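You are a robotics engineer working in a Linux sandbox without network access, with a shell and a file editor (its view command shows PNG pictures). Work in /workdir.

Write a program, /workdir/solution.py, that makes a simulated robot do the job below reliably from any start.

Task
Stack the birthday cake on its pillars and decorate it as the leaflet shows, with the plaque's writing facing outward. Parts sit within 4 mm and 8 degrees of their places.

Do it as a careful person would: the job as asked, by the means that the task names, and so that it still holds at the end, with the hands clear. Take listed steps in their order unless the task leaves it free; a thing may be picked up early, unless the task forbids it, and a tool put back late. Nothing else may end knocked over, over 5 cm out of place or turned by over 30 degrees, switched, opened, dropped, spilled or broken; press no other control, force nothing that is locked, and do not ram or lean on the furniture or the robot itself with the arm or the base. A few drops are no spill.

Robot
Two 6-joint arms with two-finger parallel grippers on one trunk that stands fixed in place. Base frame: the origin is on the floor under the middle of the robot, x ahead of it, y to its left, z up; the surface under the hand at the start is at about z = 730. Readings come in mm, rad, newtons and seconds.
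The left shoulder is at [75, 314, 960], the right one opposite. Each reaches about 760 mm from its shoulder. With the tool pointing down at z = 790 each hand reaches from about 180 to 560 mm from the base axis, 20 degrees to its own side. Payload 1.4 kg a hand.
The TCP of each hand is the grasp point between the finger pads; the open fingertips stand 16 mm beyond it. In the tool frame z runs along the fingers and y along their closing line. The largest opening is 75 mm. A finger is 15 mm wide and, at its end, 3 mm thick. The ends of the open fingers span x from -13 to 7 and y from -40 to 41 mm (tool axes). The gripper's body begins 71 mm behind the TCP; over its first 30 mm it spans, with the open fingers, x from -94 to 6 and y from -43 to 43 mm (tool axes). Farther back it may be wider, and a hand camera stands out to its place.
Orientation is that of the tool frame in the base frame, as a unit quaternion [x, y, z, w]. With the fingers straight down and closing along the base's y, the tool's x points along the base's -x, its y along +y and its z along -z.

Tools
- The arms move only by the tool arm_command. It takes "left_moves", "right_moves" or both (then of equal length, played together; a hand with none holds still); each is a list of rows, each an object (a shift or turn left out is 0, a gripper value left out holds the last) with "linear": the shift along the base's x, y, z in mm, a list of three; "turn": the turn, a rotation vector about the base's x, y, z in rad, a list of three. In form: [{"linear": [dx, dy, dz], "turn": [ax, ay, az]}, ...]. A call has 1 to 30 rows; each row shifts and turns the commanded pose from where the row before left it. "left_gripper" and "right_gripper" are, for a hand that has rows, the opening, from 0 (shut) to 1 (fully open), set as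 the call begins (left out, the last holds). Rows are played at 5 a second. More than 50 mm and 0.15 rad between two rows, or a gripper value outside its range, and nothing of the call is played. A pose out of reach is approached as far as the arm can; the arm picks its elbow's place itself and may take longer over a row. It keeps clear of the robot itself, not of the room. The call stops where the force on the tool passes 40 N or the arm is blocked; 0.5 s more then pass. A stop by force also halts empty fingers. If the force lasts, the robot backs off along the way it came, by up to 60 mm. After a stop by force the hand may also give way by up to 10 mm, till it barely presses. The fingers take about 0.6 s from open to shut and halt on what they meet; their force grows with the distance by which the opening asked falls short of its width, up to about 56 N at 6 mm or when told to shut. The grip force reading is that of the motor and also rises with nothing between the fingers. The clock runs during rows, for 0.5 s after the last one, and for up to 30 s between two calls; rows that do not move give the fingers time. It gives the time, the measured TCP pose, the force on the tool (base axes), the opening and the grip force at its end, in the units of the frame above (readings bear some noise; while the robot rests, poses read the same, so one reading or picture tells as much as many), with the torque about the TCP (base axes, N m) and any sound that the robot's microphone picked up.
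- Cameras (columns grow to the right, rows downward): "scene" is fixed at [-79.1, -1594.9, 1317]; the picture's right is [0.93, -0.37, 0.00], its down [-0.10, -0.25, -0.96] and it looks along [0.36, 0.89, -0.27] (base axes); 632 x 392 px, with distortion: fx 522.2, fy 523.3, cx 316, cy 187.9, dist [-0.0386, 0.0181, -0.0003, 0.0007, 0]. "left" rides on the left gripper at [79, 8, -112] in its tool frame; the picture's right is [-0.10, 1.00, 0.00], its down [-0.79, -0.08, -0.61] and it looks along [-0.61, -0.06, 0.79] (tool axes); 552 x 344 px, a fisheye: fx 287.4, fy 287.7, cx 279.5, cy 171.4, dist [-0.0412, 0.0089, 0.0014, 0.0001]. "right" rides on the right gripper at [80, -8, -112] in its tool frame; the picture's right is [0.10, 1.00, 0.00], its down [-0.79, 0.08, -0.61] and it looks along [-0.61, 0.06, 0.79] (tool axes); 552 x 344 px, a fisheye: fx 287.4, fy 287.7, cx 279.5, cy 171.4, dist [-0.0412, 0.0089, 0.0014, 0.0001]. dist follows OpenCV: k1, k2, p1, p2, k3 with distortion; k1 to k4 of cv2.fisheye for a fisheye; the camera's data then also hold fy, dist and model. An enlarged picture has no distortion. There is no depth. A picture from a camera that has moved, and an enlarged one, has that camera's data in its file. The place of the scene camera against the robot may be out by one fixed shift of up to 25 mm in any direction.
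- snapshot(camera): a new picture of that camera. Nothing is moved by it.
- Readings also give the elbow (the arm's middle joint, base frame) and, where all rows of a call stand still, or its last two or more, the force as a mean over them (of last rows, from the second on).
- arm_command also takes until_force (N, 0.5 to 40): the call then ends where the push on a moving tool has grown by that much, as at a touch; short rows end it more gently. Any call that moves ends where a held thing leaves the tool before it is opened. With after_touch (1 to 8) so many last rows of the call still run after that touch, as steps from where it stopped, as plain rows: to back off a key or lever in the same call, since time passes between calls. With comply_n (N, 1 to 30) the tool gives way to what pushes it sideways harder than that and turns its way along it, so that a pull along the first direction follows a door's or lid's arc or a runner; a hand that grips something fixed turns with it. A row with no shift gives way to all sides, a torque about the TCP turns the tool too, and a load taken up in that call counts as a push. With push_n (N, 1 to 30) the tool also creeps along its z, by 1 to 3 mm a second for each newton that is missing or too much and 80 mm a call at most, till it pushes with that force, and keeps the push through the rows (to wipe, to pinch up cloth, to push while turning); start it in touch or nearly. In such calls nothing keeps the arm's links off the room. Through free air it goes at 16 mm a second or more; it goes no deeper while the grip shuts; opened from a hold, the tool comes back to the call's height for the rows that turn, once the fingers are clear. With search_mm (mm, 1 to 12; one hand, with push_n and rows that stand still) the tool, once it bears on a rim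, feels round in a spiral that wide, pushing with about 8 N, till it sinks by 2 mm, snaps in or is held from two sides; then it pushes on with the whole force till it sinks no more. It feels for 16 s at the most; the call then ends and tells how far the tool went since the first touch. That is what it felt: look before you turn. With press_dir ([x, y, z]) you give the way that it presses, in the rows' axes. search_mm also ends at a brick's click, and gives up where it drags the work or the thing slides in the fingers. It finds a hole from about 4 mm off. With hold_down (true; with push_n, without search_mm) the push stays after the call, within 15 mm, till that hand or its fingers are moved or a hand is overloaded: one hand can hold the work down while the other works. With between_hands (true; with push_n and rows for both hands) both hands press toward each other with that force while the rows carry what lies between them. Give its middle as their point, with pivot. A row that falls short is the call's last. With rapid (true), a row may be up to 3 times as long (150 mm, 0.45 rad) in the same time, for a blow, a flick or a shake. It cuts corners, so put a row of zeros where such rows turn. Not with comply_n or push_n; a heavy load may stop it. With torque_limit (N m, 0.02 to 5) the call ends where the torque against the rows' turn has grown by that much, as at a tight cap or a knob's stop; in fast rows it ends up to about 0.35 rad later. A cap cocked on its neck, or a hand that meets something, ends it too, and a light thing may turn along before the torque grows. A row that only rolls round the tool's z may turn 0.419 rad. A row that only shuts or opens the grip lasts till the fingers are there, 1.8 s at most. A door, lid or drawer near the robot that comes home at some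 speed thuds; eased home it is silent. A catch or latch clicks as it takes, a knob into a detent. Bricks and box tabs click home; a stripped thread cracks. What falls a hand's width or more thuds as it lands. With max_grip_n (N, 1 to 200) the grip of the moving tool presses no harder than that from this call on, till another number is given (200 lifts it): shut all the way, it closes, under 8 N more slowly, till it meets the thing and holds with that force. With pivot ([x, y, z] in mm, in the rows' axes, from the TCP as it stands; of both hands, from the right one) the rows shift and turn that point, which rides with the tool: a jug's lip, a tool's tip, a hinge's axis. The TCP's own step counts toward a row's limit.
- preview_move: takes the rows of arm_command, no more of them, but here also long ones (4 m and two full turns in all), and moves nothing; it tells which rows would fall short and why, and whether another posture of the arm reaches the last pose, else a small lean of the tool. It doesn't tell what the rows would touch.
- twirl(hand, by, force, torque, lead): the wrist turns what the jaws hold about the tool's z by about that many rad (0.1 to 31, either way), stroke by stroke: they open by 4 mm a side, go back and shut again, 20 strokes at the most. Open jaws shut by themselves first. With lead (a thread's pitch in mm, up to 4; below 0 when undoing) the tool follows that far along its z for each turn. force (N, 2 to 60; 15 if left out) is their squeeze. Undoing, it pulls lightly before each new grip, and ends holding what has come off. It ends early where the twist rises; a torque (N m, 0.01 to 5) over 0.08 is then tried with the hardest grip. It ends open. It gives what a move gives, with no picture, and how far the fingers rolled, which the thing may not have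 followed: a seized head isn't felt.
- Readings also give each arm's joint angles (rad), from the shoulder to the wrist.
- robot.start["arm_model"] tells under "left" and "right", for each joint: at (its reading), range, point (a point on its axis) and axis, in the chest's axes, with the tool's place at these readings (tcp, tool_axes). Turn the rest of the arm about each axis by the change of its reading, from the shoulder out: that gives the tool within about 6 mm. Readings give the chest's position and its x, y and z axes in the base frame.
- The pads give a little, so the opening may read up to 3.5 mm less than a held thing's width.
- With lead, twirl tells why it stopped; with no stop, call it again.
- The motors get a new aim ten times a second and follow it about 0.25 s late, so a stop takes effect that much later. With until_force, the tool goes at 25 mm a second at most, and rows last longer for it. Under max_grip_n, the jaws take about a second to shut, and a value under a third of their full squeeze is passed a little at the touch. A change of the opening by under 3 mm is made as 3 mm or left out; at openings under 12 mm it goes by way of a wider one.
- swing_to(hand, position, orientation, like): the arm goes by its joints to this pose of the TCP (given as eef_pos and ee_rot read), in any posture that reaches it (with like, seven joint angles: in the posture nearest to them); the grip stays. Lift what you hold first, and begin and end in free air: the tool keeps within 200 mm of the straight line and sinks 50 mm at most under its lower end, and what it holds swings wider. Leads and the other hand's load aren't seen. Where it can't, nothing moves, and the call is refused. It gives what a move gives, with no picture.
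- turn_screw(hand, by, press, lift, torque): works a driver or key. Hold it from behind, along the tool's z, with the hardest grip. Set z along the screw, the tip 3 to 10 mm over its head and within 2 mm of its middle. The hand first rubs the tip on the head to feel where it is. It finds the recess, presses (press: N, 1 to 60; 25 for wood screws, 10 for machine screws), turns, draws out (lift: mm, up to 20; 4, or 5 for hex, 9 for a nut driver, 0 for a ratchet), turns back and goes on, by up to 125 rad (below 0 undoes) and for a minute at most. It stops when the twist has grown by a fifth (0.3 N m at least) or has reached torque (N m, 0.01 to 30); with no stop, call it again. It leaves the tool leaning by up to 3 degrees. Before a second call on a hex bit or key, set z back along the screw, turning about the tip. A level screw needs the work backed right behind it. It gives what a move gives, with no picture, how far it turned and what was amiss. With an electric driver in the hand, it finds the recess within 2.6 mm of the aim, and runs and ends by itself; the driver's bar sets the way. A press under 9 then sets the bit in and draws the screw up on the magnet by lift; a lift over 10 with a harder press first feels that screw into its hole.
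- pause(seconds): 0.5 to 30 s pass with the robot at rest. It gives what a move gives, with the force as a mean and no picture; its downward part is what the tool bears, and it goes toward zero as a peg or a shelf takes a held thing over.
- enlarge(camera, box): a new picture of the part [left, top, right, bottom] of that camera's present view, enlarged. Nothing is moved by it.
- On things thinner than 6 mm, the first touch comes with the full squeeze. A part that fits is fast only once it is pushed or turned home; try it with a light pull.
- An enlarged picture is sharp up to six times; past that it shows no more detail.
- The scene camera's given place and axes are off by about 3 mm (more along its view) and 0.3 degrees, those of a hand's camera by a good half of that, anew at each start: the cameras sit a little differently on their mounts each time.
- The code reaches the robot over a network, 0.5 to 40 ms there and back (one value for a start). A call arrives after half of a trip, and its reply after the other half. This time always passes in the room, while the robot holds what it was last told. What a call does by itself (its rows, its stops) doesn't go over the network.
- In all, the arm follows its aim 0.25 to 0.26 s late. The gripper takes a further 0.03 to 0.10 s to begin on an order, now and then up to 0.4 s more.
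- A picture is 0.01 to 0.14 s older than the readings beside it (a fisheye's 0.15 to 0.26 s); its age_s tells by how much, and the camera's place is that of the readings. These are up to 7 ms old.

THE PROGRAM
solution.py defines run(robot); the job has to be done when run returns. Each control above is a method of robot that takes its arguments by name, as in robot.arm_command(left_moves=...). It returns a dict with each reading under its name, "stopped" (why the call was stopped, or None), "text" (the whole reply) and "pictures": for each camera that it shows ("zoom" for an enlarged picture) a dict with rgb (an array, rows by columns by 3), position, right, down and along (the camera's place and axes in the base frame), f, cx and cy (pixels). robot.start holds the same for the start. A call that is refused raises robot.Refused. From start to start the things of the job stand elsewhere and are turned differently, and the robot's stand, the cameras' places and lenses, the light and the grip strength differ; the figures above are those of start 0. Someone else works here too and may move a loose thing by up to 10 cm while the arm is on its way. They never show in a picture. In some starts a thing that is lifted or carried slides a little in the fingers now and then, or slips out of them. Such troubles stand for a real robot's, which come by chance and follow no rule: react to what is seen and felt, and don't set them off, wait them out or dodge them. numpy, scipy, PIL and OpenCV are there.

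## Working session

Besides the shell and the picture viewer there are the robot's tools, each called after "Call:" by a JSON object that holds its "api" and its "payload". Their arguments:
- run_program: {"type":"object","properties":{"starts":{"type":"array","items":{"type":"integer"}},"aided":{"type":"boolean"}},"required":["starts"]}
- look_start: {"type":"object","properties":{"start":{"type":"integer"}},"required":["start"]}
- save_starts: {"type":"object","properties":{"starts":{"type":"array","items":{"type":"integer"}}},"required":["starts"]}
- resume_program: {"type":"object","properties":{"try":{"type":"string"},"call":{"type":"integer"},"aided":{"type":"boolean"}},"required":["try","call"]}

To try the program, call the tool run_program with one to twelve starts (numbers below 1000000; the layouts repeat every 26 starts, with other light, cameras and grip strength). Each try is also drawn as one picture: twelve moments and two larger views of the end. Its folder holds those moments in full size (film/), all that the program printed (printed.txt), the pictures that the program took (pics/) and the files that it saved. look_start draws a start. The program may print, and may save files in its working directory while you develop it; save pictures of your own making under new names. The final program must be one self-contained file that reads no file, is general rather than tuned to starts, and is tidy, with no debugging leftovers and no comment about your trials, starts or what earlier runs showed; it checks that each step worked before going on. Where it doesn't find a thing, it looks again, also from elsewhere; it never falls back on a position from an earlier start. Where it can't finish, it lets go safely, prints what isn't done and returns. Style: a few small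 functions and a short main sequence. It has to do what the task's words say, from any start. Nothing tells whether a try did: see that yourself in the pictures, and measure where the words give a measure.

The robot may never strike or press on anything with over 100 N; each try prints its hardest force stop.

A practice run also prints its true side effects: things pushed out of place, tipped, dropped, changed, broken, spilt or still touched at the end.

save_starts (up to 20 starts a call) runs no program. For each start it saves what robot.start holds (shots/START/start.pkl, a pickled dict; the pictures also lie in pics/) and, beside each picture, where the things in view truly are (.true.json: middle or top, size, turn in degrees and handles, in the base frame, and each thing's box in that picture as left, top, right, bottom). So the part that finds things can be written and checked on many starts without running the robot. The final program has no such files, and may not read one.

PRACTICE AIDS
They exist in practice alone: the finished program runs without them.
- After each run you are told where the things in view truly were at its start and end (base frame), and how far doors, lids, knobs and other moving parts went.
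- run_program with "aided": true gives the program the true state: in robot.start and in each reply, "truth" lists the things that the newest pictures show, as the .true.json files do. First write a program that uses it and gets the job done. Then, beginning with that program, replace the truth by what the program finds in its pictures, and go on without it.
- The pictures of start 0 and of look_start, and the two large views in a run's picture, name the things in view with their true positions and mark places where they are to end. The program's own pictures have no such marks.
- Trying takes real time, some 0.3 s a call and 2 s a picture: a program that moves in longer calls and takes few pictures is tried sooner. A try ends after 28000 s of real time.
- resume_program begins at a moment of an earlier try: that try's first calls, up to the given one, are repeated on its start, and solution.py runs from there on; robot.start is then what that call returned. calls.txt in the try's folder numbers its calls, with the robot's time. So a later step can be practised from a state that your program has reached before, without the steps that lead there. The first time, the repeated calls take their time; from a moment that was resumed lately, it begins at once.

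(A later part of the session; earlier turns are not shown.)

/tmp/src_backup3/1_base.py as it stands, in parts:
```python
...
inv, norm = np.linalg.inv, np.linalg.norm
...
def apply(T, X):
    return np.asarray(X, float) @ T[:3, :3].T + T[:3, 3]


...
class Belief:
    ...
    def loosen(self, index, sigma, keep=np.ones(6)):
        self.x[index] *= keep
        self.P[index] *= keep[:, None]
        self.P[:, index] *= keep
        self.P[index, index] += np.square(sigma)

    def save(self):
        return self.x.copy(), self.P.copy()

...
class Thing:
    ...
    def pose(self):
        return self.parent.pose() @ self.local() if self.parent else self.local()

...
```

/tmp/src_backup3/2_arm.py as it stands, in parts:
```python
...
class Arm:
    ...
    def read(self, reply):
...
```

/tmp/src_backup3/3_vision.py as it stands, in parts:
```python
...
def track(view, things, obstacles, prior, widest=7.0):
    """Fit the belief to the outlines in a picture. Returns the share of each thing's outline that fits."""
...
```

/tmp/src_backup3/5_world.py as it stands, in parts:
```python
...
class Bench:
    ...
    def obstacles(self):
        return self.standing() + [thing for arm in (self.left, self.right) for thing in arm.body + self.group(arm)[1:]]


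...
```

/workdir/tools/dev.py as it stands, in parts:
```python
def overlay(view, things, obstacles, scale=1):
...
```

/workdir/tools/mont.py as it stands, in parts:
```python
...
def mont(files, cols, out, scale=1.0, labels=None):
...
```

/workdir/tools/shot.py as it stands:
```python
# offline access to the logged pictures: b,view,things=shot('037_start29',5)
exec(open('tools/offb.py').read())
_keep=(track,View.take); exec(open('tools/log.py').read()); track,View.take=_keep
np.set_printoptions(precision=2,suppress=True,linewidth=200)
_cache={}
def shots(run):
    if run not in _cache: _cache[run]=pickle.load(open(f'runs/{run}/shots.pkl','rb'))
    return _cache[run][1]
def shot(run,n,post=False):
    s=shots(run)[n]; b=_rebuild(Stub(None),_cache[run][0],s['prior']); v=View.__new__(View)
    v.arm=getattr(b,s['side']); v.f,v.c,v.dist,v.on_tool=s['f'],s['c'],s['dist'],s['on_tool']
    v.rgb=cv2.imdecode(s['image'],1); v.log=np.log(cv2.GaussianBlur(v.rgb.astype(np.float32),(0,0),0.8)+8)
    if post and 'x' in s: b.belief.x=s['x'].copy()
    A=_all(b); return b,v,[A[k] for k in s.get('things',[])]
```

```bash
cd /workdir; for s in 55 57 60 63 65 70 72 76; do echo "== $s"; grep -n "LOST\|shaken\|TRUE\|MARK" runs/043_start$s/printed.txt | cut -c1-170; done
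```

```text
== 55
1:[0][1][3][4][5]MARK survey 33.7
13:  TRUE [('large', [535.0, -45.0, 775.0], -11.0), ('small', [564.0, -293.0, 807.0], -4.0)]
24:  TRUE [('large', [466.0, -39.0, 775.0], 4.0), ('small', [564.0, -293.0, 807.0], -4.0)]
45:  TRUE [('large', [337.0, -27.0, 775.0], 5.0), ('small', [564.0, -293.0, 807.0], -4.0)]
46:MARK s_pillars 406.2
93:MARK s_roses 966.2
100:MARK s_plaque 1027.6
109:  TRUE [('large', [312.0, -63.0, 775.0], -3.0), ('small', [521.0, -154.0, 807.0], -7.0)]
110:MARK s_arrange 1105.7
138:  TRUE [('large', [312.0, -63.0, 775.0], -3.0), ('small', [312.0, -63.0, 904.0], -4.0)]
139:MARK s_stack 1248.5
180:MARK s_top 1686.5
184:MARK s_stand 1730.7
== 57
1:[0][1][3][4][5]MARK survey 39.3
12:  TRUE [('large', [540.0, -40.0, 775.0], -18.0), ('small', [535.0, -290.0, 807.0], 0.0)]
24:  TRUE [('large', [464.0, -38.0, 775.0], -1.0), ('small', [535.0, -290.0, 807.0], 0.0)]
36:  TRUE [('large', [365.0, -29.0, 775.0], 1.0), ('small', [535.0, -290.0, 807.0], 0.0)]
37:MARK s_pillars 352.8
81:MARK s_roses 904.2
88:MARK s_plaque 965.8
96:  TRUE [('large', [327.0, -64.0, 775.0], -2.0), ('small', [530.0, -145.0, 807.0], -1.0)]
97:MARK s_arrange 1045.6
98:[111]  LOST stand
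163:MARK end 1201.8
== 60
1:[0][1][3][4][5]MARK survey 38.9
13:  TRUE [('large', [521.0, -25.0, 775.0], -10.0), ('small', [526.0, -300.0, 807.0], 2.0)]
25:  TRUE [('large', [455.0, -31.0, 775.0], 2.0), ('small', [526.0, -300.0, 807.0], 2.0)]
37:  TRUE [('large', [361.0, -35.0, 775.0], 3.0), ('small', [526.0, -300.0, 807.0], 2.0)]
38:MARK s_pillars 344.7
83:MARK s_roses 907.4
91:MARK s_plaque 966.4
99:  TRUE [('large', [323.0, -67.0, 775.0], -2.0), ('small', [527.0, -148.0, 807.0], -4.0)]
100:MARK s_arrange 1043.0
132:MARK end 1126.4
== 63
1:[0][1][3][4][5]MARK survey 34.7
13:  TRUE [('large', [502.0, -36.0, 775.0], -15.0), ('small', [525.0, -292.0, 807.0], 2.0)]
25:  TRUE [('large', [430.0, -37.0, 775.0], 1.0), ('small', [525.0, -292.0, 807.0], 2.0)]
37:  TRUE [('large', [353.0, -45.0, 775.0], -1.0), ('small', [525.0, -292.0, 807.0], 2.0)]
38:MARK s_pillars 340.2
86:MARK s_roses 895.1
93:MARK s_plaque 951.1
101:  TRUE [('large', [325.0, -65.0, 775.0], -6.0), ('small', [533.0, -139.0, 807.0], -3.0)]
102:MARK s_arrange 1028.3
142:  TRUE [('large', [325.0, -65.0, 775.0], -6.0), ('small', [325.0, -63.0, 904.0], -6.0)]
143:MARK s_stack 1185.7
186:MARK s_top 1608.8
192:MARK s_stand 1662.3
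== 65
1:[0][1][3][4][5]MARK survey 40.7
12:  TRUE [('large', [597.0, 3.0, 775.0], -9.0), ('small', [554.0, -243.0, 807.0], 3.0)]
24:  TRUE [('large', [512.0, -5.0, 775.0], 11.0), ('small', [554.0, -243.0, 807.0], 3.0)]
42:  TRUE [('large', [352.0, -25.0, 775.0], 5.0), ('small', [554.0, -243.0, 807.0], 3.0)]
43:MARK s_pillars 417.7
88:MARK s_roses 983.9
95:MARK s_plaque 1049.7
102:  TRUE [('large', [317.0, -66.0, 775.0], 2.0), ('small', [525.0, -151.0, 807.0], 1.0)]
103:MARK s_arrange 1121.5
192:MARK end 1314.3
== 70
1:[0][1][3][4][7]MARK survey 46.6
13:  TRUE [('large', [537.0, -28.0, 775.0], -7.0), ('small', [416.0, -292.0, 807.0], -4.0)]
25:  TRUE [('large', [447.0, -21.0, 775.0], 12.0), ('small', [416.0, -292.0, 807.0], -4.0)]
36:  TRUE [('large', [346.0, -21.0, 775.0], -9.0), ('small', [416.0, -292.0, 807.0], -4.0)]
37:MARK s_pillars 366.9
66:   in [ 1.6 -0.4  4.8][-0.4  1.4 -4.2] shaken [-1.   1.6 -4.3][80]   hover [2.  1.7] 14.2 0.98 0.51 -> [1.  0.8] 5.9
88:MARK s_roses 955.0
95:  TRUE [('large', [436.0, -35.0, 775.0], -9.0), ('small', [416.0, -292.0, 807.0], -4.0)]
102:MARK s_plaque 1062.0
132:MARK end 1174.3
== 72
1:[0][1][3][4][5]MARK survey 38.3
12:  TRUE [('large', [585.0, -35.0, 775.0], -5.0), ('small', [535.0, -292.0, 807.0], 2.0)]
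23:  TRUE [('large', [500.0, -23.0, 775.0], 15.0), ('small', [535.0, -292.0, 807.0], 2.0)]
43:  TRUE [('large', [338.0, -19.0, 775.0], 3.0), ('small', [535.0, -292.0, 807.0], 2.0)]
44:MARK s_pillars 427.9
76:   in [-1.  -1.   0.2][ 0.4 -0.2 -4.7] shaken [-0.4 -1.1 -5.4][91]   hover [-1.4 -2.7] 10.3 0.64 0.58 -> [-0.3 -0.7] 9.6
90:MARK s_roses 995.3
97:MARK s_plaque 1055.8
105:  TRUE [('large', [310.0, -59.0, 775.0], 1.0), ('small', [516.0, -141.0, 807.0], 2.0)]
106:MARK s_arrange 1133.5
143:  TRUE [('large', [310.0, -59.0, 775.0], 1.0), ('small', [310.0, -58.0, 904.0], 1.0)]
144:MARK s_stack 1281.5
185:MARK s_top 1705.8
189:MARK s_stand 1751.0
== 76
1:[0][1][3][4][5]MARK survey 38.1
12:  TRUE [('large', [606.0, -34.0, 775.0], -14.0), ('small', [513.0, -284.0, 807.0], -5.0)]
24:  TRUE [('large', [530.0, -35.0, 775.0], 6.0), ('small', [513.0, -284.0, 807.0], -5.0)]
37:  TRUE [('large', [360.0, -76.0, 775.0], -2.0), ('small', [513.0, -284.0, 807.0], -5.0)]
38:MARK s_pillars 360.8
41:[48]  LOST large tier
89:MARK s_roses 978.7
97:MARK s_plaque 1043.6
105:  TRUE [('large', [335.0, -75.0, 774.0], -3.0), ('small', [536.0, -151.0, 807.0], -4.0)]
106:MARK s_arrange 1120.8
134:  TRUE [('large', [335.0, -75.0, 774.0], -3.0), ('small', [335.0, -74.0, 903.0], -3.0)]
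135:MARK s_stack 1262.5
181:MARK s_top 1750.8
187:MARK s_stand 1803.0
```

View /workdir/runs/043_start55/film.png

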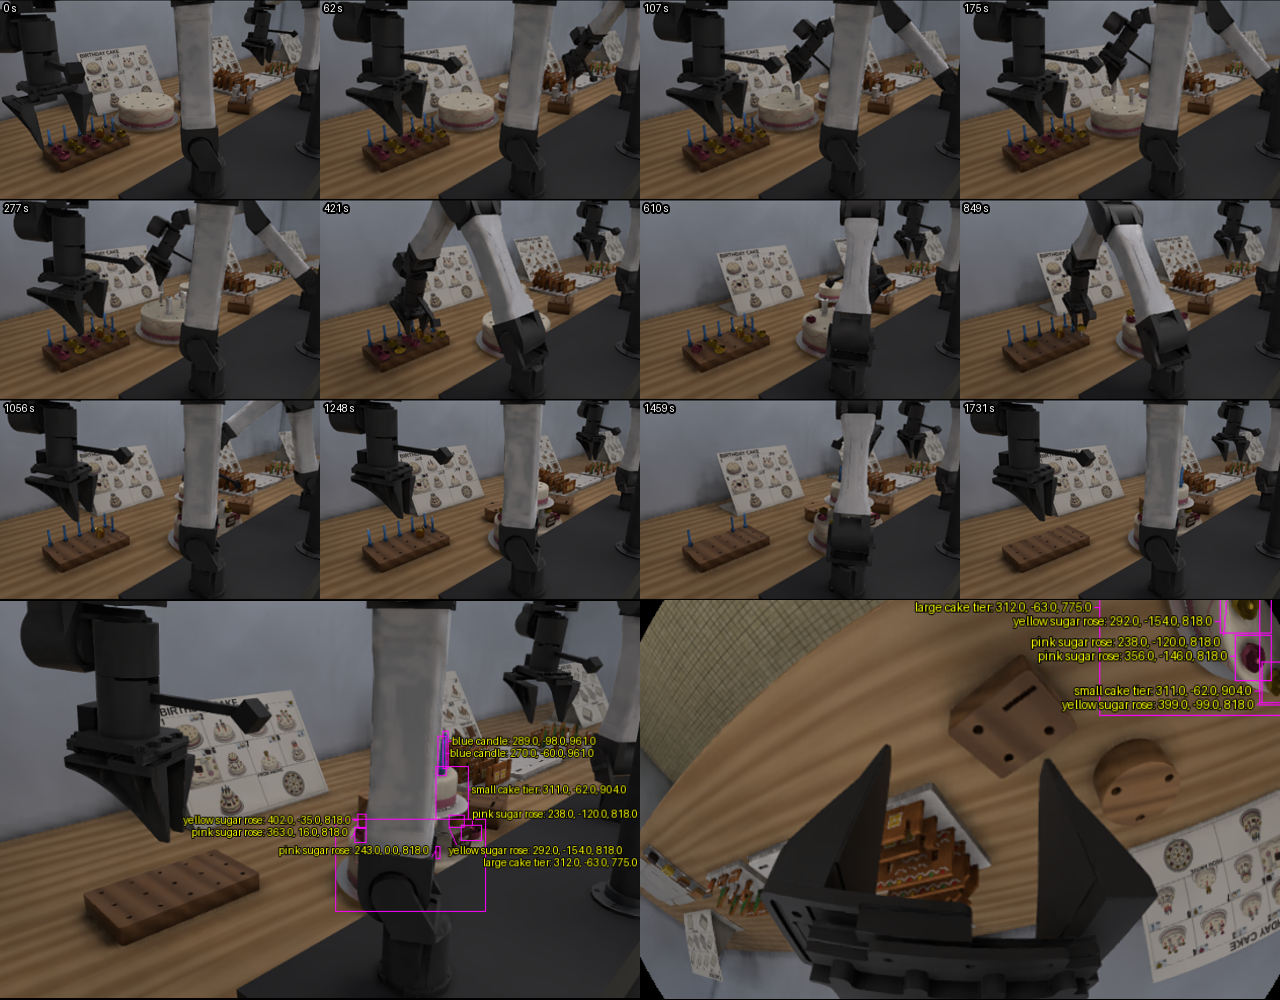

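```bash
cd /workdir; sed -n 36,52p runs/043_start76/printed.txt | cut -c1-220; echo; sed -n 92,118p runs/043_start57/printed.txt | cut -c1-200; echo; sed -n 100,125p runs/043_start65/printed.txt | cut -c1-200
```

```text
[44]  left 0.55 [ 0.1 -0.1 -0.5] [ 0.3 -1.5 -0. ]
  TRUE [('large', [360.0, -76.0, 775.0], -2.0), ('small', [513.0, -284.0, 807.0], -5.0)]
MARK s_pillars 360.8
  choose pink rose [ 4.  40.  -4.6 -8.5]
[45][46][47]  grasp err [ 0.4  0.2 -0.3] width 30.0
[48]  LOST large tier
[49][50][51]   hover [-0.6  0.8] 10.0 0.97 0.7 -> [-0.   0.3] 10.0
   in [ 0.3 -0.   1. ][ -1.9   1.2 -18.7]   down [-1.8  2.  -1.9]   pushed [-2.2  1.8 -4.8] [-0.3  0.2 -4.3]
[52]  left 0.98 [ 0.   0.1 -1.1] [-0.5  0.2 -0. ]
  choose pink rose [  6.3  25.   -6.1 -42.2]
[53][54][55]  grasp err [-0.8 -0.2 -0.4] width 30.0
[56][57]   hover [-0.  -1.5] 9.6 0.78 0.7 -> [ 1.  -0.5] 5.7
[58]   hover [ 0.6 -1.2] 5.5 0.81 0.56 -> [ 0.6 -0.6] 6.3
   in [-1.2  0.8 -3.8][ -1.9   1.2 -11.6]   down [-2.   2.3 -2.8]   pushed [-3.3  1.2 -2.3] [-0.   0.1 -4.3]
[59]  left 1.0 [-0.  0. -1.] [-0.1 -0.2 -0. ]
  choose pink rose [   3.3   20.    12.  -139.9]
[60][61][62]  grasp err [ 0.4 -0.1  0.8] width 30.0

[105]  left 0.36 [ 0.   0.1 -1.1] [-0.7 -0.6 -0. ]
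[106][107][108]   shove 15 [-4.7 51.3  0. ] [ 0.2  5.2 -1.9] True [ 527.4 -233.4] 0
[109]   shove 15 [-2.3 59.5  0. ] [ 0.7  3.7 -3.9] True [ 525.9 -171.4] -1
[110]   shove 15 [-0.6 28.6  0. ] [ 0.1  4.4 -3.3] True [ 525.7 -140. ] 0
  TRUE [('large', [327.0, -64.0, 775.0], -2.0), ('small', [530.0, -145.0, 807.0], -1.0)]
MARK s_arrange 1045.6
[111]  LOST stand
[112][113][114]   slot right 22 [ -0.9  -0.4 -10.8] 0.7 -> [-0.6 -0.  -1.8]
[115]   slot right 10 [-0.2  0.4 -0.4] 0.71 -> [-0.4  0.4 -1. ]
[116]   slot right 2 [ 1.4  0.2 -0.8] 0.7 -> [-0.2  0.1 -1. ]
[117][118]   slot left 22 [0.4 2.3 1.1] 0.79 -> [1.3 0.2 0.9]
[119]   slot left 10 [-1.2  0.9 -0.4] 0.77 -> [1.  0.5 1.3]
[120]   slot left 2 [-0.6  0.8 -0.7] 0.77 -> [1.2 0.5 1.4]
  bear [[-3.1, 3.8, -0.4], [0.0, -1.0, 0.3]] gap 166.4 load [[-0.6, 1.1, 1.1], [-0.3, -1.2, 0.1]]
[121]0.65 [122]0.78 [ 521.8 -143.8  844.8] [-0.3  0.1 -0.7] [[19.3, -78.1, -61.6], [-21.0, 83.4, -57.4]]
  bear [[-0.3, 2.0, 0.5], [-1.6, 0.1, -7.4]] gap 164.9 load [[-0.3, 1.6, 2.7], [-0.3, -1.2, 2.7]]
[123]0.51 [124]0.78 [ 520.5 -139.3  850. ] [-3.2  0.1  0.5] [[19.4, -76.8, -61.4], [-21.4, 82.8, -57.5]]
  bear [[-0.1, 2.0, 3.9], [0.3, -3.0, 5.5]] gap 159.9 load [[-0.3, 1.7, 2.5], [0.1, -1.2, 2.0]]
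[125]0.36 [126]0.18 [ 519.  -146.3  868.7] [ 1.7 -1.7  0.3] [[20.1, -73.3, -55.7], [-20.2, 81.6, -53.5]]
  bear [[-2.3, 9.0, 19.7], [4.5, -4.2, 12.1]] gap 145.7 load [[1.2, 0.7, 0.9], [-0.4, -1.2, 1.4]]
[127]0.32 [128]0.22 [ 520.3 -140.   994.3] [-3.4 -3.9 -1.3] [[16.5, -64.0, -54.3], [-19.1, 76.5, -50.3]]
  bear [[-6.2, 8.0, 11.3], [4.1, -5.6, 7.4]] gap 129.8 load [[-0.1, 0.4, -0.7], [-0.6, 0.2, 1.1]]
[129]0.38 [130]0.14 [ 422.1 -102.7  997.3] [-2.7 -6.1 -5. ] [[8.8, -58.0, -53.3], [-24.8, 69.6, -48.4]]
  bear [[-5.6, 6.6, 10.8], [3.7, -4.4, 10.2]] gap 119.6 load [[-0.2, 0.4, -0.8], [-0.2, -1.2, 0.0]]
[131]0.34 [132]0.23 [320.1 -63.2 996.1] [ 0.8 -4.8 -5.9] [[1.8, -55.1, -56.6], [-33.8, 63.5, -61.4]]
  bear [[-5.1, 5.1, 4.8], [5.7, -5.3, 7.7]] gap 111.4 load [[-0.5, -0.5, 0.4], [0.4, -1.8, 0.6]]
[133]0.29 [134]0.33 [319.6 -67.2 977.3] [ 1.9 -4.3 -6.1] [[-4.2, -50.9, -61.9], [-36.2, 54.5, -64.6]]

[114][115][116]   shove 25 [-16.4  46.7   0. ] [-1.3  5.2 -2.1] True [ 539.7 -188.7] 3
[117]   shove 25 [-14.5  48.9   0. ] [-1.4  4.2 -1.5] True [ 525.3 -140. ] 2
  TRUE [('large', [317.0, -66.0, 775.0], 2.0), ('small', [525.0, -151.0, 807.0], 1.0)]
MARK s_arrange 1121.5
[118][119]   slot right 22 [ -2.5  -1.4 -10. ] 0.74 -> [ 1.3 -1.5  0.4]
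[120]   slot right 10 [ 0.1 -0.5 -2.6] 0.75 -> [ 1.3 -1.2  2.4]
[121]   slot right 2 [ 1.1 -0.4 -1.6] 0.75 -> [ 1.4 -1.   1.7]
[122][123]   slot left 22 [3.7 1.4 4.7] 0.78 -> [1.4 1.3 0.6]
[124]   slot left 10 [-0.2 -0.1  0.9] 0.7 -> [0.5 0.3 1.5]
[125]   slot left 2 [ 1.3 -0.2  2. ] 0.8 -> [0.7 0.4 1. ]
  bear [[1.1, 3.9, 0.2], [-1.8, -5.9, 2.1]] gap 165.6 load [[-0.9, 1.0, 0.9], [0.2, -0.1, 0.4]]
[126]0.68 [127]0.77 [ 525.3 -141.4  845.9] [-0.2 -0.6  4. ] [[18.4, -80.0, -59.2], [-18.6, 82.2, -59.5]]
  bear [[2.8, 0.4, 1.0], [-1.0, -0.6, -6.3]] gap 166.6 load [[-1.2, 2.0, 2.1], [-0.2, -1.3, 2.1]]
[128]0.68 [129]0.73 [ 521.1 -138.6  850.4] [-2.2 -3.6  3.5] [[19.2, -78.6, -59.1], [-18.8, 83.5, -58.1]]
  bear [[3.1, 2.5, 6.4], [-3.6, 0.1, -9.2]] gap 166.7 load [[0.1, 1.7, 2.1], [1.2, -2.4, 2.8]]
[130]0.22 [131]0.39 [ 522.1 -133.   867.2] [-1.9 -3.9  4.7] [[18.0, -81.9, -53.6], [-22.6, 80.4, -61.6]]
  bear [[-1.3, 4.0, 16.6], [3.2, -8.6, 20.9]] gap 154.0 load [[1.4, 2.0, 0.6], [0.2, -0.4, 1.5]]
[132]0.23 [133]0.35 [ 522.3 -144.7  999.5] [ 2.8 -3.3  1.9] [[15.4, -75.2, -54.4], [-21.9, 74.4, -65.9]]
  bear [[-1.8, 6.2, 9.2], [2.8, -7.4, 16.2]] gap 139.9 load [[-0.1, 0.2, 0.8], [0.0, -0.1, -0.1]]
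[134]0.33 [135]0.24 [ 413.7 -106.7 1000.3] [ 3.2 -3.3  2.3] [[19.7, -69.6, -53.1], [-15.2, 69.3, -60.2]]
  bear [[-3.8, 5.7, 13.9], [4.0, -5.0, 10.5]] gap 131.3 load [[0.1, 1.9, -1.3], [0.4, -0.7, 0.4]]
[136]0.46 [137]0.29 [313.1 -63.2 995.4] [ 1.9 -5.4  1.3] [[17.7, -61.1, -52.3], [-15.9, 67.0, -70.4]]
  bear [[-4.4, 6.4, 7.8], [4.0, -5.2, 7.8]] gap 120.2 load [[-0.2, -0.5, -0.1], [0.2, -0.3, 0.2]]
[138]0.4 [139]0.32 [311.3 -60.4 970.9] [ 1.2 -6.8  1.6] [[14.6, -53.5, -52.3], [-15.8, 62.2, -71.1]]
   studs [[2.5, -1.7, 35.5], [4.0, 0.0, 27.4], [2.2, 0.1, 25.7]]
  bear [[-2.6, 5.4, 14.5], [-0.6, -3.4, 3.2]] gap 114.6 load [[0.1, 1.4, -1.3], [0.8, -0.8, 0.5]]
```

```bash
cd /workdir; sed -n 110,138p runs/043_start55/printed.txt | cut -c1-200; echo; sed -n 102,120p runs/043_start63/printed.txt | cut -c1-200; echo;  sed -n 106,124p runs/043_start72/printed.txt | cut -c1-200; echo;  sed -n 106,124p runs/043_start76/printed.txt | cut -c1-200
```

```text
MARK s_arrange 1105.7
[126][127]   slot right 22 [-0.9 -0.1 -8.3] 0.71 -> [-0.7 -0.6 -3. ]
[128]   slot right 10 [ 1.4 -0.2  0.8] 0.67 -> [ 1.  -0.8  1.2]
[129]   slot right 2 [0.6 1.9 0.5] 0.7 -> [0.5 0.8 1.4]
[130][131]   slot left 22 [ 3.  -0.5  5.7] 0.8 -> [0.7 0.1 0.5]
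[132]   slot left 10 [-0.3  1.1  0.8] 0.83 -> [ 0.   1.2 -2.3]
[133]   slot left 2 [ 1.  -0.2  1.2] 0.83 -> [ 0.2  0.8 -0. ]
  bear [[1.0, 0.6, 1.8], [-0.4, -3.6, -1.3]] gap 169.2 load [[-0.1, 1.8, 1.3], [-0.2, -0.6, 0.3]]
[134]0.68 [135]0.75 [ 527.5 -141.4  845.2] [-0.5 -0.1 -3.8] [[28.7, -77.2, -59.6], [-26.8, 80.9, -61.5]]
  bear [[0.4, -0.7, 0.5], [0.7, -1.6, -5.5]] gap 166.7 load [[-0.8, 2.2, 2.7], [-0.0, -1.3, 2.3]]
[136]0.69 [137]0.74 [ 525.9 -136.3  849.6] [-2.7 -1.4 -4.6] [[29.9, -77.4, -59.2], [-26.7, 78.2, -58.6]]
  bear [[0.1, 0.3, 4.6], [-1.8, -1.3, -7.4]] gap 165.1 load [[-0.0, 2.1, 2.7], [0.4, -1.4, 2.7]]
[138]0.36 [139]0.73 [ 526.5 -140.7  865.6] [-3.8 -0.7 -3.7] [[28.7, -71.3, -56.5], [-26.6, 82.5, -56.8]]
  bear [[-0.3, -0.1, 3.1], [0.2, 1.5, -9.5]] gap 165.3 load [[0.3, 2.4, 2.2], [0.6, -2.5, 3.3]]
[140]0.71 [141]0.68 [ 526.  -128.7  978.8] [-4.5 -0.8 -5. ] [[31.1, -78.4, -58.3], [-26.7, 77.1, -59.1]]
  bear [[0.2, -0.8, 2.0], [0.8, 0.2, 0.8]] gap 166.8 load [[-1.3, 2.3, 1.7], [1.1, -3.3, 3.0]]
[142]0.62 [143]0.68 [423.3 -93.3 980. ] [-3.4 -0.4 -4.3] [[29.4, -82.0, -58.3], [-27.1, 79.4, -57.4]]
  bear [[2.5, -0.5, 2.5], [1.4, -1.5, 6.4]] gap 170.4 load [[-1.3, 2.7, 1.8], [1.5, -4.3, 2.3]]
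[144]0.52 [145]0.63 [318.4 -58.5 985.3] [ 3.   0.6 -1.2] [[28.7, -82.6, -55.8], [-24.9, 77.4, -59.4]]
  bear [[-0.7, -0.0, 1.8], [0.9, 0.1, 1.4]] gap 168.5 load [[-0.6, 2.0, 2.2], [0.4, -3.3, 2.0]]
[146]0.56 [147]0.63 [316.6 -55.3 966.7] [ 0.2  0.1 -1.9] [[28.7, -82.9, -56.0], [-24.4, 76.3, -60.0]]
   studs [[-0.3, -0.0, 24.4], [0.2, 0.8, 24.8], [-0.7, 0.8, 24.4]]
  bear [[-1.2, 0.4, 1.0], [0.3, 0.6, 2.3]] gap 167.6 load [[-1.0, 1.4, 2.3], [1.1, -4.5, 2.0]]
[148]0.56 [149]0.62 [316.9 -55.4 948.8] [-0.1 -0.1 -1.8] [[27.4, -82.9, -57.5], [-25.0, 76.8, -60.4]]
   studs [[0.2, -0.5, 6.7], [0.6, 0.2, 6.5], [-0.2, 0.2, 6.6]]
  bear [[-0.9, -0.1, -0.1], [2.4, 0.4, -1.0]] gap 167.7 load [[-0.8, -0.0, 0.5], [-0.2, -1.2, -0.2]]
[150]0.57 [151]0.62 [316.4 -55.5 942.3] [ 0.4 -0.3 -2.4] [[28.4, -82.7, -57.9], [-23.4, 76.1, -62.1]]
   studs [[-0.4, -0.6, 0.3], [0.5, 0.9, 0.3], [-1.3, 0.9, -0.4]]
  TRUE [('large', [312.0, -63.0, 775.0], -3.0), ('small', [312.0, -63.0, 904.0], -4.0)]

MARK s_arrange 1028.3
[116][117]   slot right 22 [ -3.1  -1.  -11.7] 0.74 -> [-0.4 -0.5 -2.6]
[118]   slot right 10 [-1.1 -0.3 -3.6] 0.69 -> [-0.5 -0.5 -0.7]
[119]   slot right 2 [-0.   1.   0.4] 0.67 -> [-0.4  0.4 -1.3]
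[120][121]   slot left 22 [-0.3  0.5  1.8] 0.81 -> [-1.   1.   0.3]
[122]   slot left 10 [ 0.7 -0.6  2.2] 0.81 -> [0.4 0.8 1.4]
[123]   slot left 2 [-0.3 -1.4  2. ] 0.81 -> [ 2.8 -0.7  2.2]
  bear [[-3.2, 2.8, 1.8], [2.0, -1.6, 0.7]] gap 165.2 load [[1.1, 2.1, 0.3], [0.4, -1.8, 0.9]]
[124]0.71 [125]0.81 [ 528.2 -140.2  845.1] [-0.4 -0.3 -4.1] [[22.7, -76.5, -60.4], [-23.3, 82.1, -58.3]]
  bear [[-0.4, 1.9, 3.6], [-1.6, -0.7, -6.0]] gap 163.1 load [[-0.8, 1.8, 2.1], [0.7, -1.9, 2.7]]
[126]0.41 [127]0.74 [ 525.8 -136.   850.2] [-3.3  0.4 -2.1] [[23.5, -73.2, -56.9], [-23.0, 82.7, -57.7]]
  bear [[0.6, 0.7, 0.2], [-1.2, 0.4, -6.1]] gap 163.1 load [[-1.9, 1.7, 2.3], [0.8, -2.4, 2.9]]
[128]0.3 [129]0.63 [ 528.2 -138.9  864.7] [-1.5  1.4 -2. ] [[23.4, -70.0, -54.6], [-23.6, 84.5, -58.3]]
  bear [[0.1, 0.5, 1.2], [0.7, -0.7, -4.1]] gap 160.4 load [[-0.8, 2.0, 2.3], [0.2, -1.8, 2.9]]
[130]0.65 [131]0.71 [ 527.8 -131.7  979.9] [-4.4  0.9 -2.9] [[25.1, -72.5, -61.3], [-24.4, 81.4, -58.3]]
  bear [[1.3, -0.3, 5.1], [2.0, -0.6, 2.3]] gap 161.2 load [[-0.3, 2.8, 1.5], [0.9, -2.9, 3.3]]
[132]0.65 [133]0.59 [ 427.2 -103.   982.1] [-5.5  1.1 -4.6] [[25.5, -67.8, -61.3], [-26.1, 89.9, -52.2]]
  bear [[1.1, 0.2, 4.0], [0.3, -0.2, 2.3]] gap 165.9 load [[-0.4, 3.1, 1.7], [0.5, -2.3, 3.3]]
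[134]0.59 [135]0.58 [323.6 -62.7 986.9] [-0.6  2.6 -5.3] [[25.5, -71.6, -61.6], [-25.8, 87.8, -55.8]]

MARK s_arrange 1133.5
[122][123]   slot right 22 [-4.2 -0.  -7.8] 0.74 -> [ 0.4 -0.7 -0.6]
[124]   slot right 10 [-1.5  0.3 -2.3] 0.71 -> [-0.6 -1.1 -0.7]
[125]   slot right 2 [-1.2  1.3 -1.8] 0.72 -> [ 0.3 -0.4  0.7]
[126][127]   slot left 22 [ 3.1 -0.4  6.2] 0.8 -> [0.  0.2 1.2]
[128]   slot left 10 [ 2.4 -1.3  2.9] 0.78 -> [1.2 0.3 1.4]
[129]   slot left 2 [ 0.  -0.2  1.3] 0.72 -> [0.9 0.7 0.9]
  bear [[-1.5, 1.3, 0.2], [0.6, -2.7, 3.2]] gap 170.3 load [[-0.4, 1.6, 1.4], [0.3, -1.2, 0.6]]
[130]0.67 [131]0.75 [ 518.7 -127.4  845.3] [ 0.4 -0.1  4.1] [[14.7, -84.5, -57.6], [-13.8, 83.5, -57.6]]
  bear [[-0.8, 1.6, 0.3], [-0.2, -0.5, -4.7]] gap 168.4 load [[-0.4, 1.8, 2.5], [-0.6, -1.0, 2.5]]
[132]0.64 [133]0.76 [ 514.5 -125.2  851.1] [-1.7 -2.   4.5] [[14.3, -82.6, -58.3], [-14.8, 83.3, -56.8]]
  bear [[1.8, 0.2, 1.0], [-0.4, 0.3, -7.7]] gap 169.2 load [[-0.7, 2.1, 2.6], [-0.5, -1.4, 2.4]]
[134]0.56 [135]0.58 [ 515.7 -128.5  864.3] [-3.4 -1.   5.2] [[15.9, -76.5, -58.0], [-13.8, 88.9, -53.5]]
  bear [[-1.7, -0.3, 2.8], [-1.9, 0.8, -7.2]] gap 169.2 load [[0.7, 2.7, 2.0], [0.3, -1.9, 3.2]]
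[136]0.59 [137]0.66 [ 517.  -119.3  980.7] [-2.1  1.   4.4] [[15.3, -82.0, -59.2], [-15.2, 82.4, -57.2]]
  bear [[-0.5, -0.4, 4.8], [-2.0, 0.8, -2.5]] gap 168.8 load [[0.7, 3.1, 1.7], [0.6, -2.5, 3.1]]
[138]0.58 [139]0.68 [414.4 -85.8 981.9] [-3.3  0.7  4.1] [[14.3, -84.0, -58.5], [-15.5, 83.3, -56.0]]
  bear [[2.9, 0.8, 5.1], [-1.9, -0.1, 0.2]] gap 170.3 load [[-0.4, 2.6, 1.6], [0.7, -1.3, 4.1]]
[140]0.6 [141]0.68 [311.4 -52.6 984.2] [-1.5 -0.   4.5] [[13.6, -82.3, -57.8], [-15.0, 84.5, -56.2]]

MARK s_arrange 1120.8
[121][122]   slot right 22 [-2.4  0.8 -7.8] 0.75 -> [ 0.1 -0.7 -2. ]
[123]   slot right 10 [-2.3 -0.  -5.4] 0.72 -> [ 0.9 -0.6  0. ]
[124]   slot right 2 [-1.2  1.1 -0.3] 0.71 -> [ 0.  -0.6  1.4]
[125][126]   slot left 22 [ 3.4 -0.4  3.6] 0.82 -> [ 0.  -0.   1.5]
[127]   slot left 10 [ 2.3 -1.3  2.4] 0.83 -> [1.6 0.5 0. ]
[128]   slot left 2 [-0.9 -0.8  1.9] 0.82 -> [-0.3  1.3 -0.3]
  bear [[-3.9, 3.5, -0.8], [2.1, -2.3, -1.4]] gap 168.8 load [[-1.5, 1.1, 1.2], [-0.2, -1.0, 0.5]]
[129]0.65 [130]0.75 [ 526.3 -138.1  845.2] [-0.2  0.7 -3.1] [[24.1, -79.7, -58.7], [-24.4, 82.5, -62.9]]
  bear [[-1.3, 0.9, 0.7], [1.4, -2.0, -3.7]] gap 166.0 load [[-1.7, 1.8, 2.4], [0.1, -1.4, 2.1]]
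[131]0.44 [132]0.71 [ 525.3 -134.7  849.6] [-2.8  1.6 -2.2] [[25.2, -78.1, -57.3], [-21.4, 80.2, -59.0]]
  bear [[-0.3, 0.9, -0.6], [-0.8, 0.8, -4.3]] gap 165.1 load [[-1.3, 1.9, 2.4], [1.3, -3.0, 2.9]]
[133]0.18 [134]0.54 [ 527.8 -137.9  865.9] [ 0.4  1.7 -1.5] [[24.1, -76.5, -54.2], [-22.4, 80.5, -61.4]]
  bear [[-1.5, 1.3, -2.2], [-0.1, 0.6, -12.1]] gap 163.6 load [[-1.5, 1.5, 3.1], [1.0, -2.7, 2.9]]
[135]0.64 [136]0.69 [ 525.  -130.1  973.3] [-6.4  1.2 -1.9] [[24.5, -75.5, -60.9], [-22.0, 79.6, -59.3]]
  bear [[2.6, 0.2, 7.5], [0.0, 1.5, -1.8]] gap 164.5 load [[-0.5, 2.5, 1.4], [1.4, -4.1, 3.0]]
[137]0.65 [138]0.62 [427.2 -98.6 979.4] [-6.8  1.3 -1.3] [[25.0, -74.4, -60.8], [-22.3, 82.9, -56.8]]
  bear [[3.1, -0.1, 4.3], [-0.8, 1.6, 1.7]] gap 166.9 load [[-1.2, 1.9, 1.9], [1.2, -4.9, 2.6]]
[139]0.66 [140]0.64 [328.2 -65.6 985.7] [-1.5  2.5 -0.6] [[23.8, -76.3, -60.7], [-22.4, 82.5, -58.3]]
```

```bash
cd /workdir; cat tools/mont.py; cd runs/043_start57; python3 ../../tools/mont.py /tmp/m.png 4 0.62 ov_116.jpg ov_120.jpg ov_121.jpg ov_122.jpg ov_123.jpg ov_124.jpg ov_125.jpg ov_126.jpg ov_127.jpg ov_128.jpg ov_129.jpg ov_130.jpg; python3 -c "
import cv2;print(cv2.imread('ov_121.jpg').shape, cv2.imread('/tmp/m.png').shape)"
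```

```text
import sys, cv2, numpy as np
def mont(files, cols, out, scale=1.0, labels=None):
    ims=[cv2.imread(f) if isinstance(f,str) else f for f in files]
    ims=[cv2.resize(i,None,fx=scale,fy=scale,interpolation=cv2.INTER_CUBIC if scale>1 else cv2.INTER_AREA) if scale!=1 else i.copy() for i in ims]
    h=max(i.shape[0] for i in ims); w=max(i.shape[1] for i in ims)
    rows=(len(ims)+cols-1)//cols
    M=np.zeros((rows*h,cols*w,3),np.uint8)
    for k,i in enumerate(ims):
        if labels: cv2.putText(i,str(labels[k]),(5,18),cv2.FONT_HERSHEY_SIMPLEX,0.6,(0,255,255),2)
        M[k//cols*h:k//cols*h+i.shape[0],k%cols*w:k%cols*w+i.shape[1]]=i
    cv2.imwrite(out,M)
if __name__=='__main__':
    mont(sys.argv[4:],int(sys.argv[2]),sys.argv[1],float(sys.argv[3]),[f.split('/')[-1][:-4] for f in sys.argv[4:]])
(552, 552, 3) (1026, 1368, 3)
```

View /tmp/m.png

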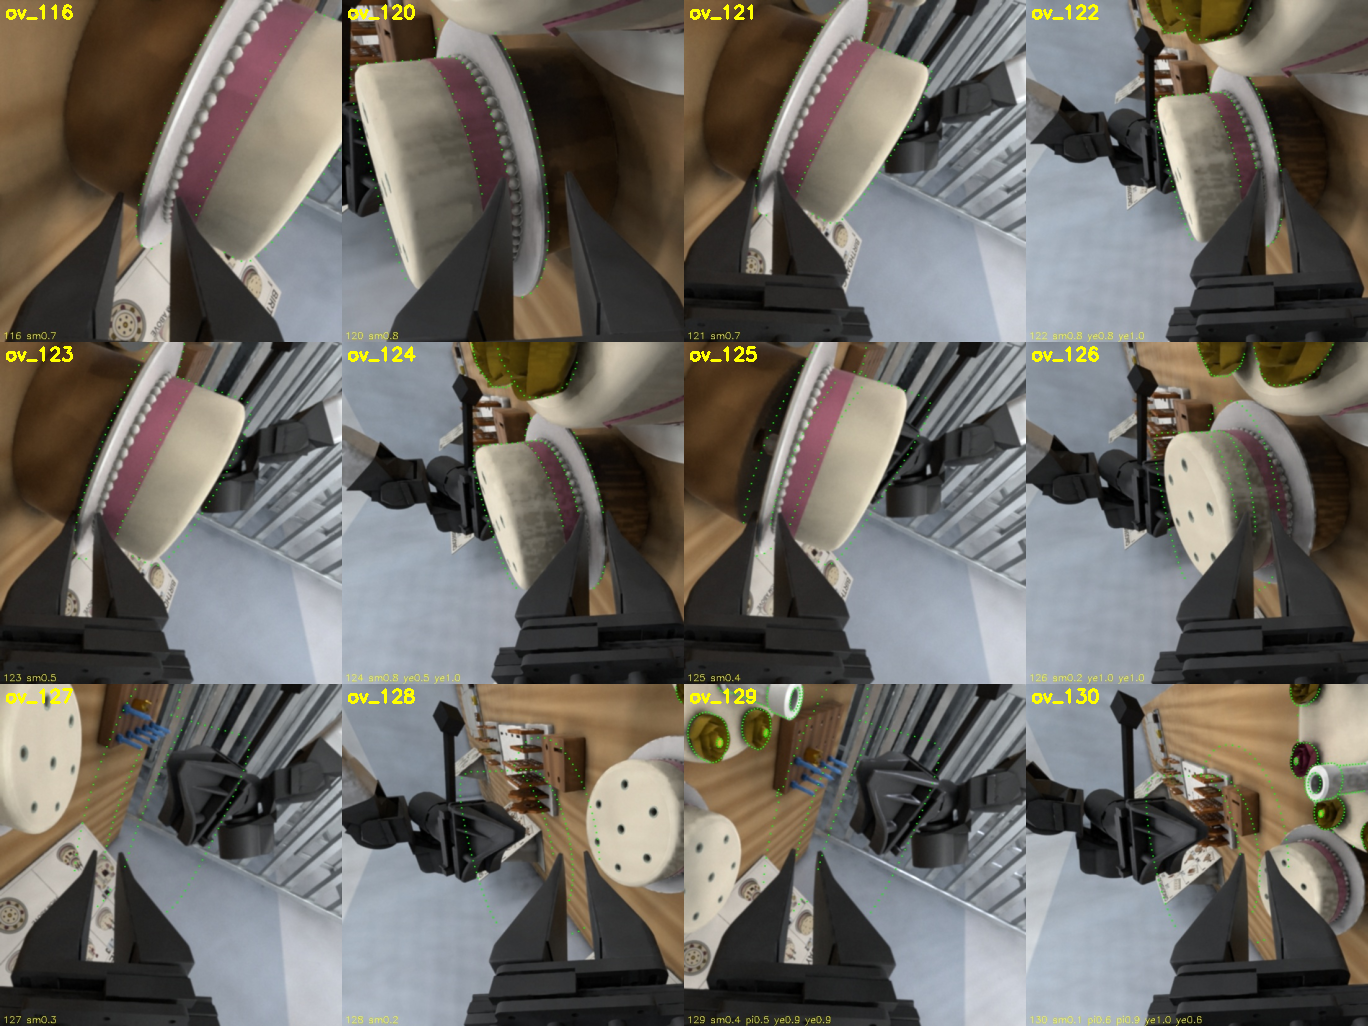

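```bash
cd /workdir/runs; python3 ../tools/mont.py /tmp/m.png 4 0.62 043_start60/ov_{117,121,122,123}.jpg 043_start65/ov_{121,125,126,127,128,129,130,131}.jpg; cat /tmp/s2.py | head -60
```

```text
import sys
exec(open('tools/offb.py').read())
from scipy.optimize import differential_evolution
b=layout(17); decorate(b); L,R=b.left,b.right
L.q=L.posture(frame([270,430,990],pointing(30,5))); R.q=R.posture(frame([270,-430,990],pointing(-30,5)))
b.block.put(None,frame([375,-415,779]),[0]*6); b.found.add(b.block)
def slot(B,phi,psi,roll,gap=11):
    Rm=pointing(B+180,90-phi,roll); side=-np.sign(Rm[2,1]); n=-side*Rm[:,1]
    Rm=rot(n*np.radians(psi))@Rm
    c=np.array([-3,side*gap/2,16.5-(11-6.5*abs(np.sin(np.radians(psi))))/np.cos(np.radians(psi))])
    return frame(polar(84,B,PLATE_BOTTOM)-Rm@c,Rm),c
def aik(a,T):
    """closed-form seed"""
    w=apply(T,[-44,0,-186.]); az=np.radians(a.azimuth(w)); z=rot(-UP*az)@T[:3,2]
    j5=np.pi/2+np.arcsin(z[1])*SG; tilt=np.arctan2(z[0],-z[2])
    best=None
    for j6 in (0,1.4,-1.4):
        q=np.array([az,0.8,1.4,1.0-tilt,j5,j6]); e=norm(difference(T,a.fk(q))[3:])
        if best is None or e<best[0]: best=(e,q)
    return a.joints(T,best[1])
q=L.zero.copy(); q[4]+=0.3; SG=np.sign((rot(-UP*q[0])@L.fk(q)[:3,2])[1])
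def lagof(a,q,c,F):
    J=a.jacobian(q,apply(a.fk(q),c)); dq=J[:3].T@F/a.STIFFNESS; dq=dq+np.sign(dq)*a.play*0.85
    return norm(a.jacobian(q)[:3]@dq),q+dq
def pts(a,gap=14):
    return np.concatenate([s.points+[0,y,0] for t,y in zip(a.body+[a.camera],(gap/2,-gap/2,0,0)) for s in t.solids])
P=pts(L)[::2]
def cyl(X,c,r,z0,z1): return np.maximum(norm(X[:,:2]-c[:2],axis=1)-r,np.maximum(z0-X[:,2],X[:,2]-z1))
def gap(a,q,C,tier):
    T,J,_=a.chain(q); X=apply(T,P); K=np.r_[np.linspace(J[4],J[3],3),np.linspace(J[3],J[2],6)[1:]]
    X=np.r_[X,K]; rad=np.r_[np.zeros(len(P)),np.full(len(K),45)]
    C=np.array(C); far=norm(X-T[:3,3],axis=1)>30
    d=[X[:,2]-730,np.maximum(X[:,0]-150,np.maximum(820-X[:,2],X[:,2]-900)),cyl(X,C,120,730,820),cyl(X,C,140,730,742),cyl(X,C,110,730,841),np.where(far,cyl(X,C,62,730,883),99),
       np.maximum(np.abs(X[:,:2]-C-[-92,0])-[3,26],(X[:,2]-854)[:,None]).max(1),
       cyl(X,np.array([375,-415]),75,730,779),np.maximum(np.abs(X[:,:2]-[518,247])-[76,130],(X[:,2]-762)[:,None]).max(1),
       np.maximum(np.abs(X[:,:2]-[543,247])-[33,112],(X[:,2]-822)[:,None]).max(1),np.where(far,cyl(X,tier,63,tier[2]-55,tier[2])+3,99)]
    return (np.min(d,0)-rad).min()
def hand(a,C,Tt,B,phi,psi,roll,show=False):
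    G,c=slot(B,phi,psi,roll); m=[]
    for p in (np.r_[Tt,844],np.r_[Tt,965],np.r_[C,970],np.r_[C,942]):
        q=aik(a,frame(p)@G)
        if q is None: return -5+len(m)*0.2
        l,qc=lagof(a,q,c,3*UP-polar(1+3*np.tan(np.radians(phi))*0.7,B)); g=gap(a,q,C,p)
        jm=min(np.minimum(qc-a.range[:,0],a.range[:,1]-qc).min(),np.minimum(q-a.range[:,0],a.range[:,1]-q).min())
        m.append(min((g-5)/10,(70-l)/15,(jm-0.1)/0.15,(min(q[2],qc[2])-0.5)/0.3,(2.7-q[2])/0.2))
        if show: print('   ',a.side,p,q,'gap %.0f lag %.0f jm %.2f'%(g,l,jm))
    return min(m)
def score(x,rl,rr,dmax,show=False):
    C,Tt=x[:2],x[2:4]
    pen=min((norm(C-Tt)-210)/5,(dmax-norm(C-[60,300]))/10+1.2,(norm(Tt-[375,-415])-150)/10,(norm(C-[375,-415])-225)/10)
    if pen<0: return 10-pen
    return -min(pen+1,hand(L,C,Tt,x[4],x[5],x[6],rl,show),hand(R,C,Tt,x[4]-180,x[7],x[8],rr,show))
if __name__=='__main__':
  name,rl,rr,dmax=sys.argv[1],*map(float,sys.argv[2:5])
  tb={'side':[(270,480),(-330,-170)],'front':[(270,330),(-200,0)],'back':[(480,600),(-220,0)]}[name]
  bd=[(300,400) if name=='back' else (380,540),(-90,-25)]+tb+[(70,150),(12,35),(-45,45),(12,35),(-45,45)]
  r=differential_evolution(score,bd,args=(rl,rr,dmax),popsize=8,maxiter=70,seed=1,polish=False,tol=0)
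  print(sys.argv[1:],'margin %.2f'%-r.fun,r.x.round(0)); score(r.x,rl,rr,dmax,True)
```

View /tmp/m.png

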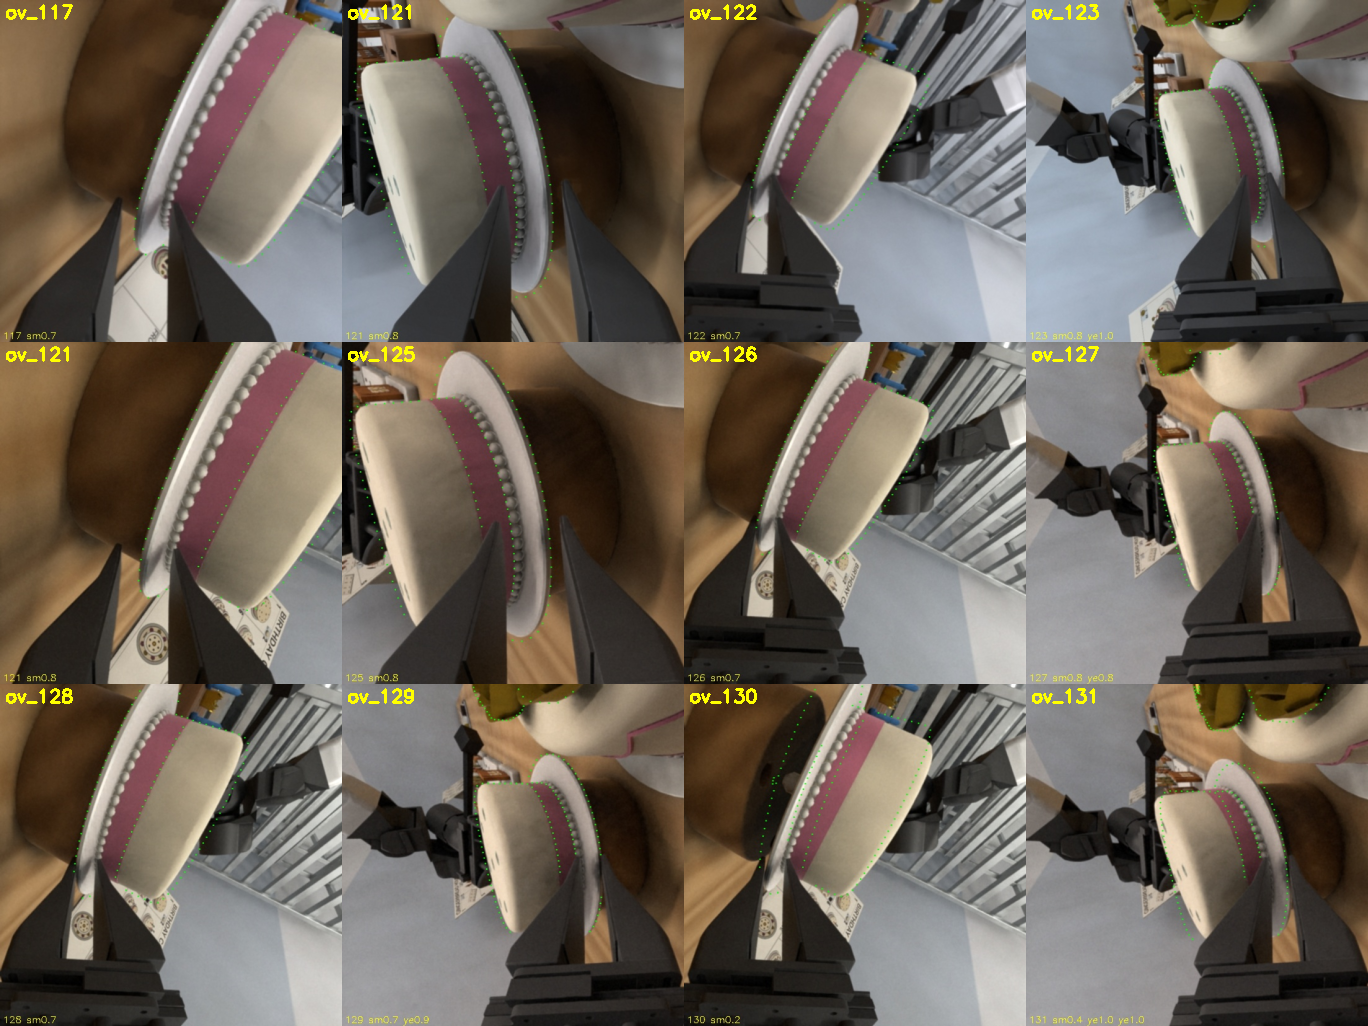

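```bash
cd /workdir; cat > /tmp/a1.py <<'E'
exec(open('tools/shot.py').read())
ims=[]
for run,n in (('043_start60',121),('043_start57',120),('043_start65',125),('043_start55',133),('043_start63',123),('043_start72',129),('043_start76',128),('043_start60',117),('043_start57',116),('043_start65',121),('043_start55',129)):
    b,v,th=shot(run,n,True); a=v.arm
    pt=np.array([-3,(-1 if a.side=='left' else 1)*6.5,8]) 
    rel=lambda: apply(inv(b.tier.pose()),a.pose()[:3,3])
    r0=rel(); im0=overlay(v,[b.tier],b.obstacles())
    b.belief.loosen(b.tier.index,[6,6,6,0.01,0.01,0.0])
    f=track(v,[b.tier],b.obstacles(),b.belief.save()); r1=rel()
    print(run,a.side,r0,r1,'radial change %.1f'%(norm(r1[:2])-norm(r0[:2])),f.get(b.tier),b.belief.x[a.camera.index][:3],np.sqrt(np.diag(b.belief.P))[b.tier.index][:3])
    if len(ims)<4: ims+=[im0,overlay(v,[b.tier],b.obstacles())]
mont(ims,2,'/tmp/m.png',1.0)
E
python3 /tmp/a1.py
```

```text
043_start60 left [-27.26  86.55 -47.31] [-28.53  90.51 -45.34] radial change 4.2 0.8205128205128205 [ 0.76  0.77 -4.87] [1.42 1.7  1.64]
043_start57 left [-23.01  88.03 -49.99] [-23.7   89.17 -49.38] radial change 1.3 0.8113207547169812 [-1.07 -1.36 -3.7 ] [1.42 1.68 1.73]
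043_start65 left [-17.92  87.76 -47.3 ] [-18.75  90.96 -45.65] radial change 3.3 0.8571428571428571 [-0.3   0.65 -3.75] [1.3  1.68 1.57]
043_start55 left [-28.4   85.1  -47.83] [-28.47  85.27 -47.72] radial change 0.2 0.8264462809917356 [-0.51 -0.18 -2.64] [1.49 1.59 1.8 ]
043_start63 left [-26.58  84.71 -47.3 ] [-27.65  86.74 -46.14] radial change 2.3 0.8032786885245902 [ 0.91  0.58 -4.81] [1.38 1.6  1.54]
043_start72 left [-15.47  88.33 -48.32] [-15.32  88.06 -48.44] radial change -0.3 0.7155172413793104 [-0.63  0.15 -1.72] [1.52 1.5  1.69]
043_start76 left [-25.65  85.85 -47.22] [-25.51  85.32 -47.4 ] radial change -0.5 0.8173913043478261 [-1.94 -0.33 -3.74] [1.5  1.54 1.71]
043_start60 right [ 18.06 -86.38 -51.31] [ 18.07 -83.49 -52.8 ] radial change -2.8 0.72 [0.54 1.38 1.27] [1.21 2.05 1.45]
043_start57 right [ 17.53 -86.77 -50.82] [ 21.93 -82.58 -52.59] radial change -3.1 0.7058823529411765 [-0.35  1.69  1.22] [2.26 2.26 1.51]
043_start65 right [ 13.92 -87.88 -51.75] [ 14.08 -87.21 -52.02] radial change -0.6 0.7466666666666667 [ 1.75  0.37 -0.44] [1.47 1.96 1.66]
043_start55 right [ 23.39 -83.42 -49.75] [ 27.22 -78.76 -51.62] radial change -3.3 0.7246376811594203 [-1.58 -0.91  0.56] [1.96 2.12 1.56]
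```

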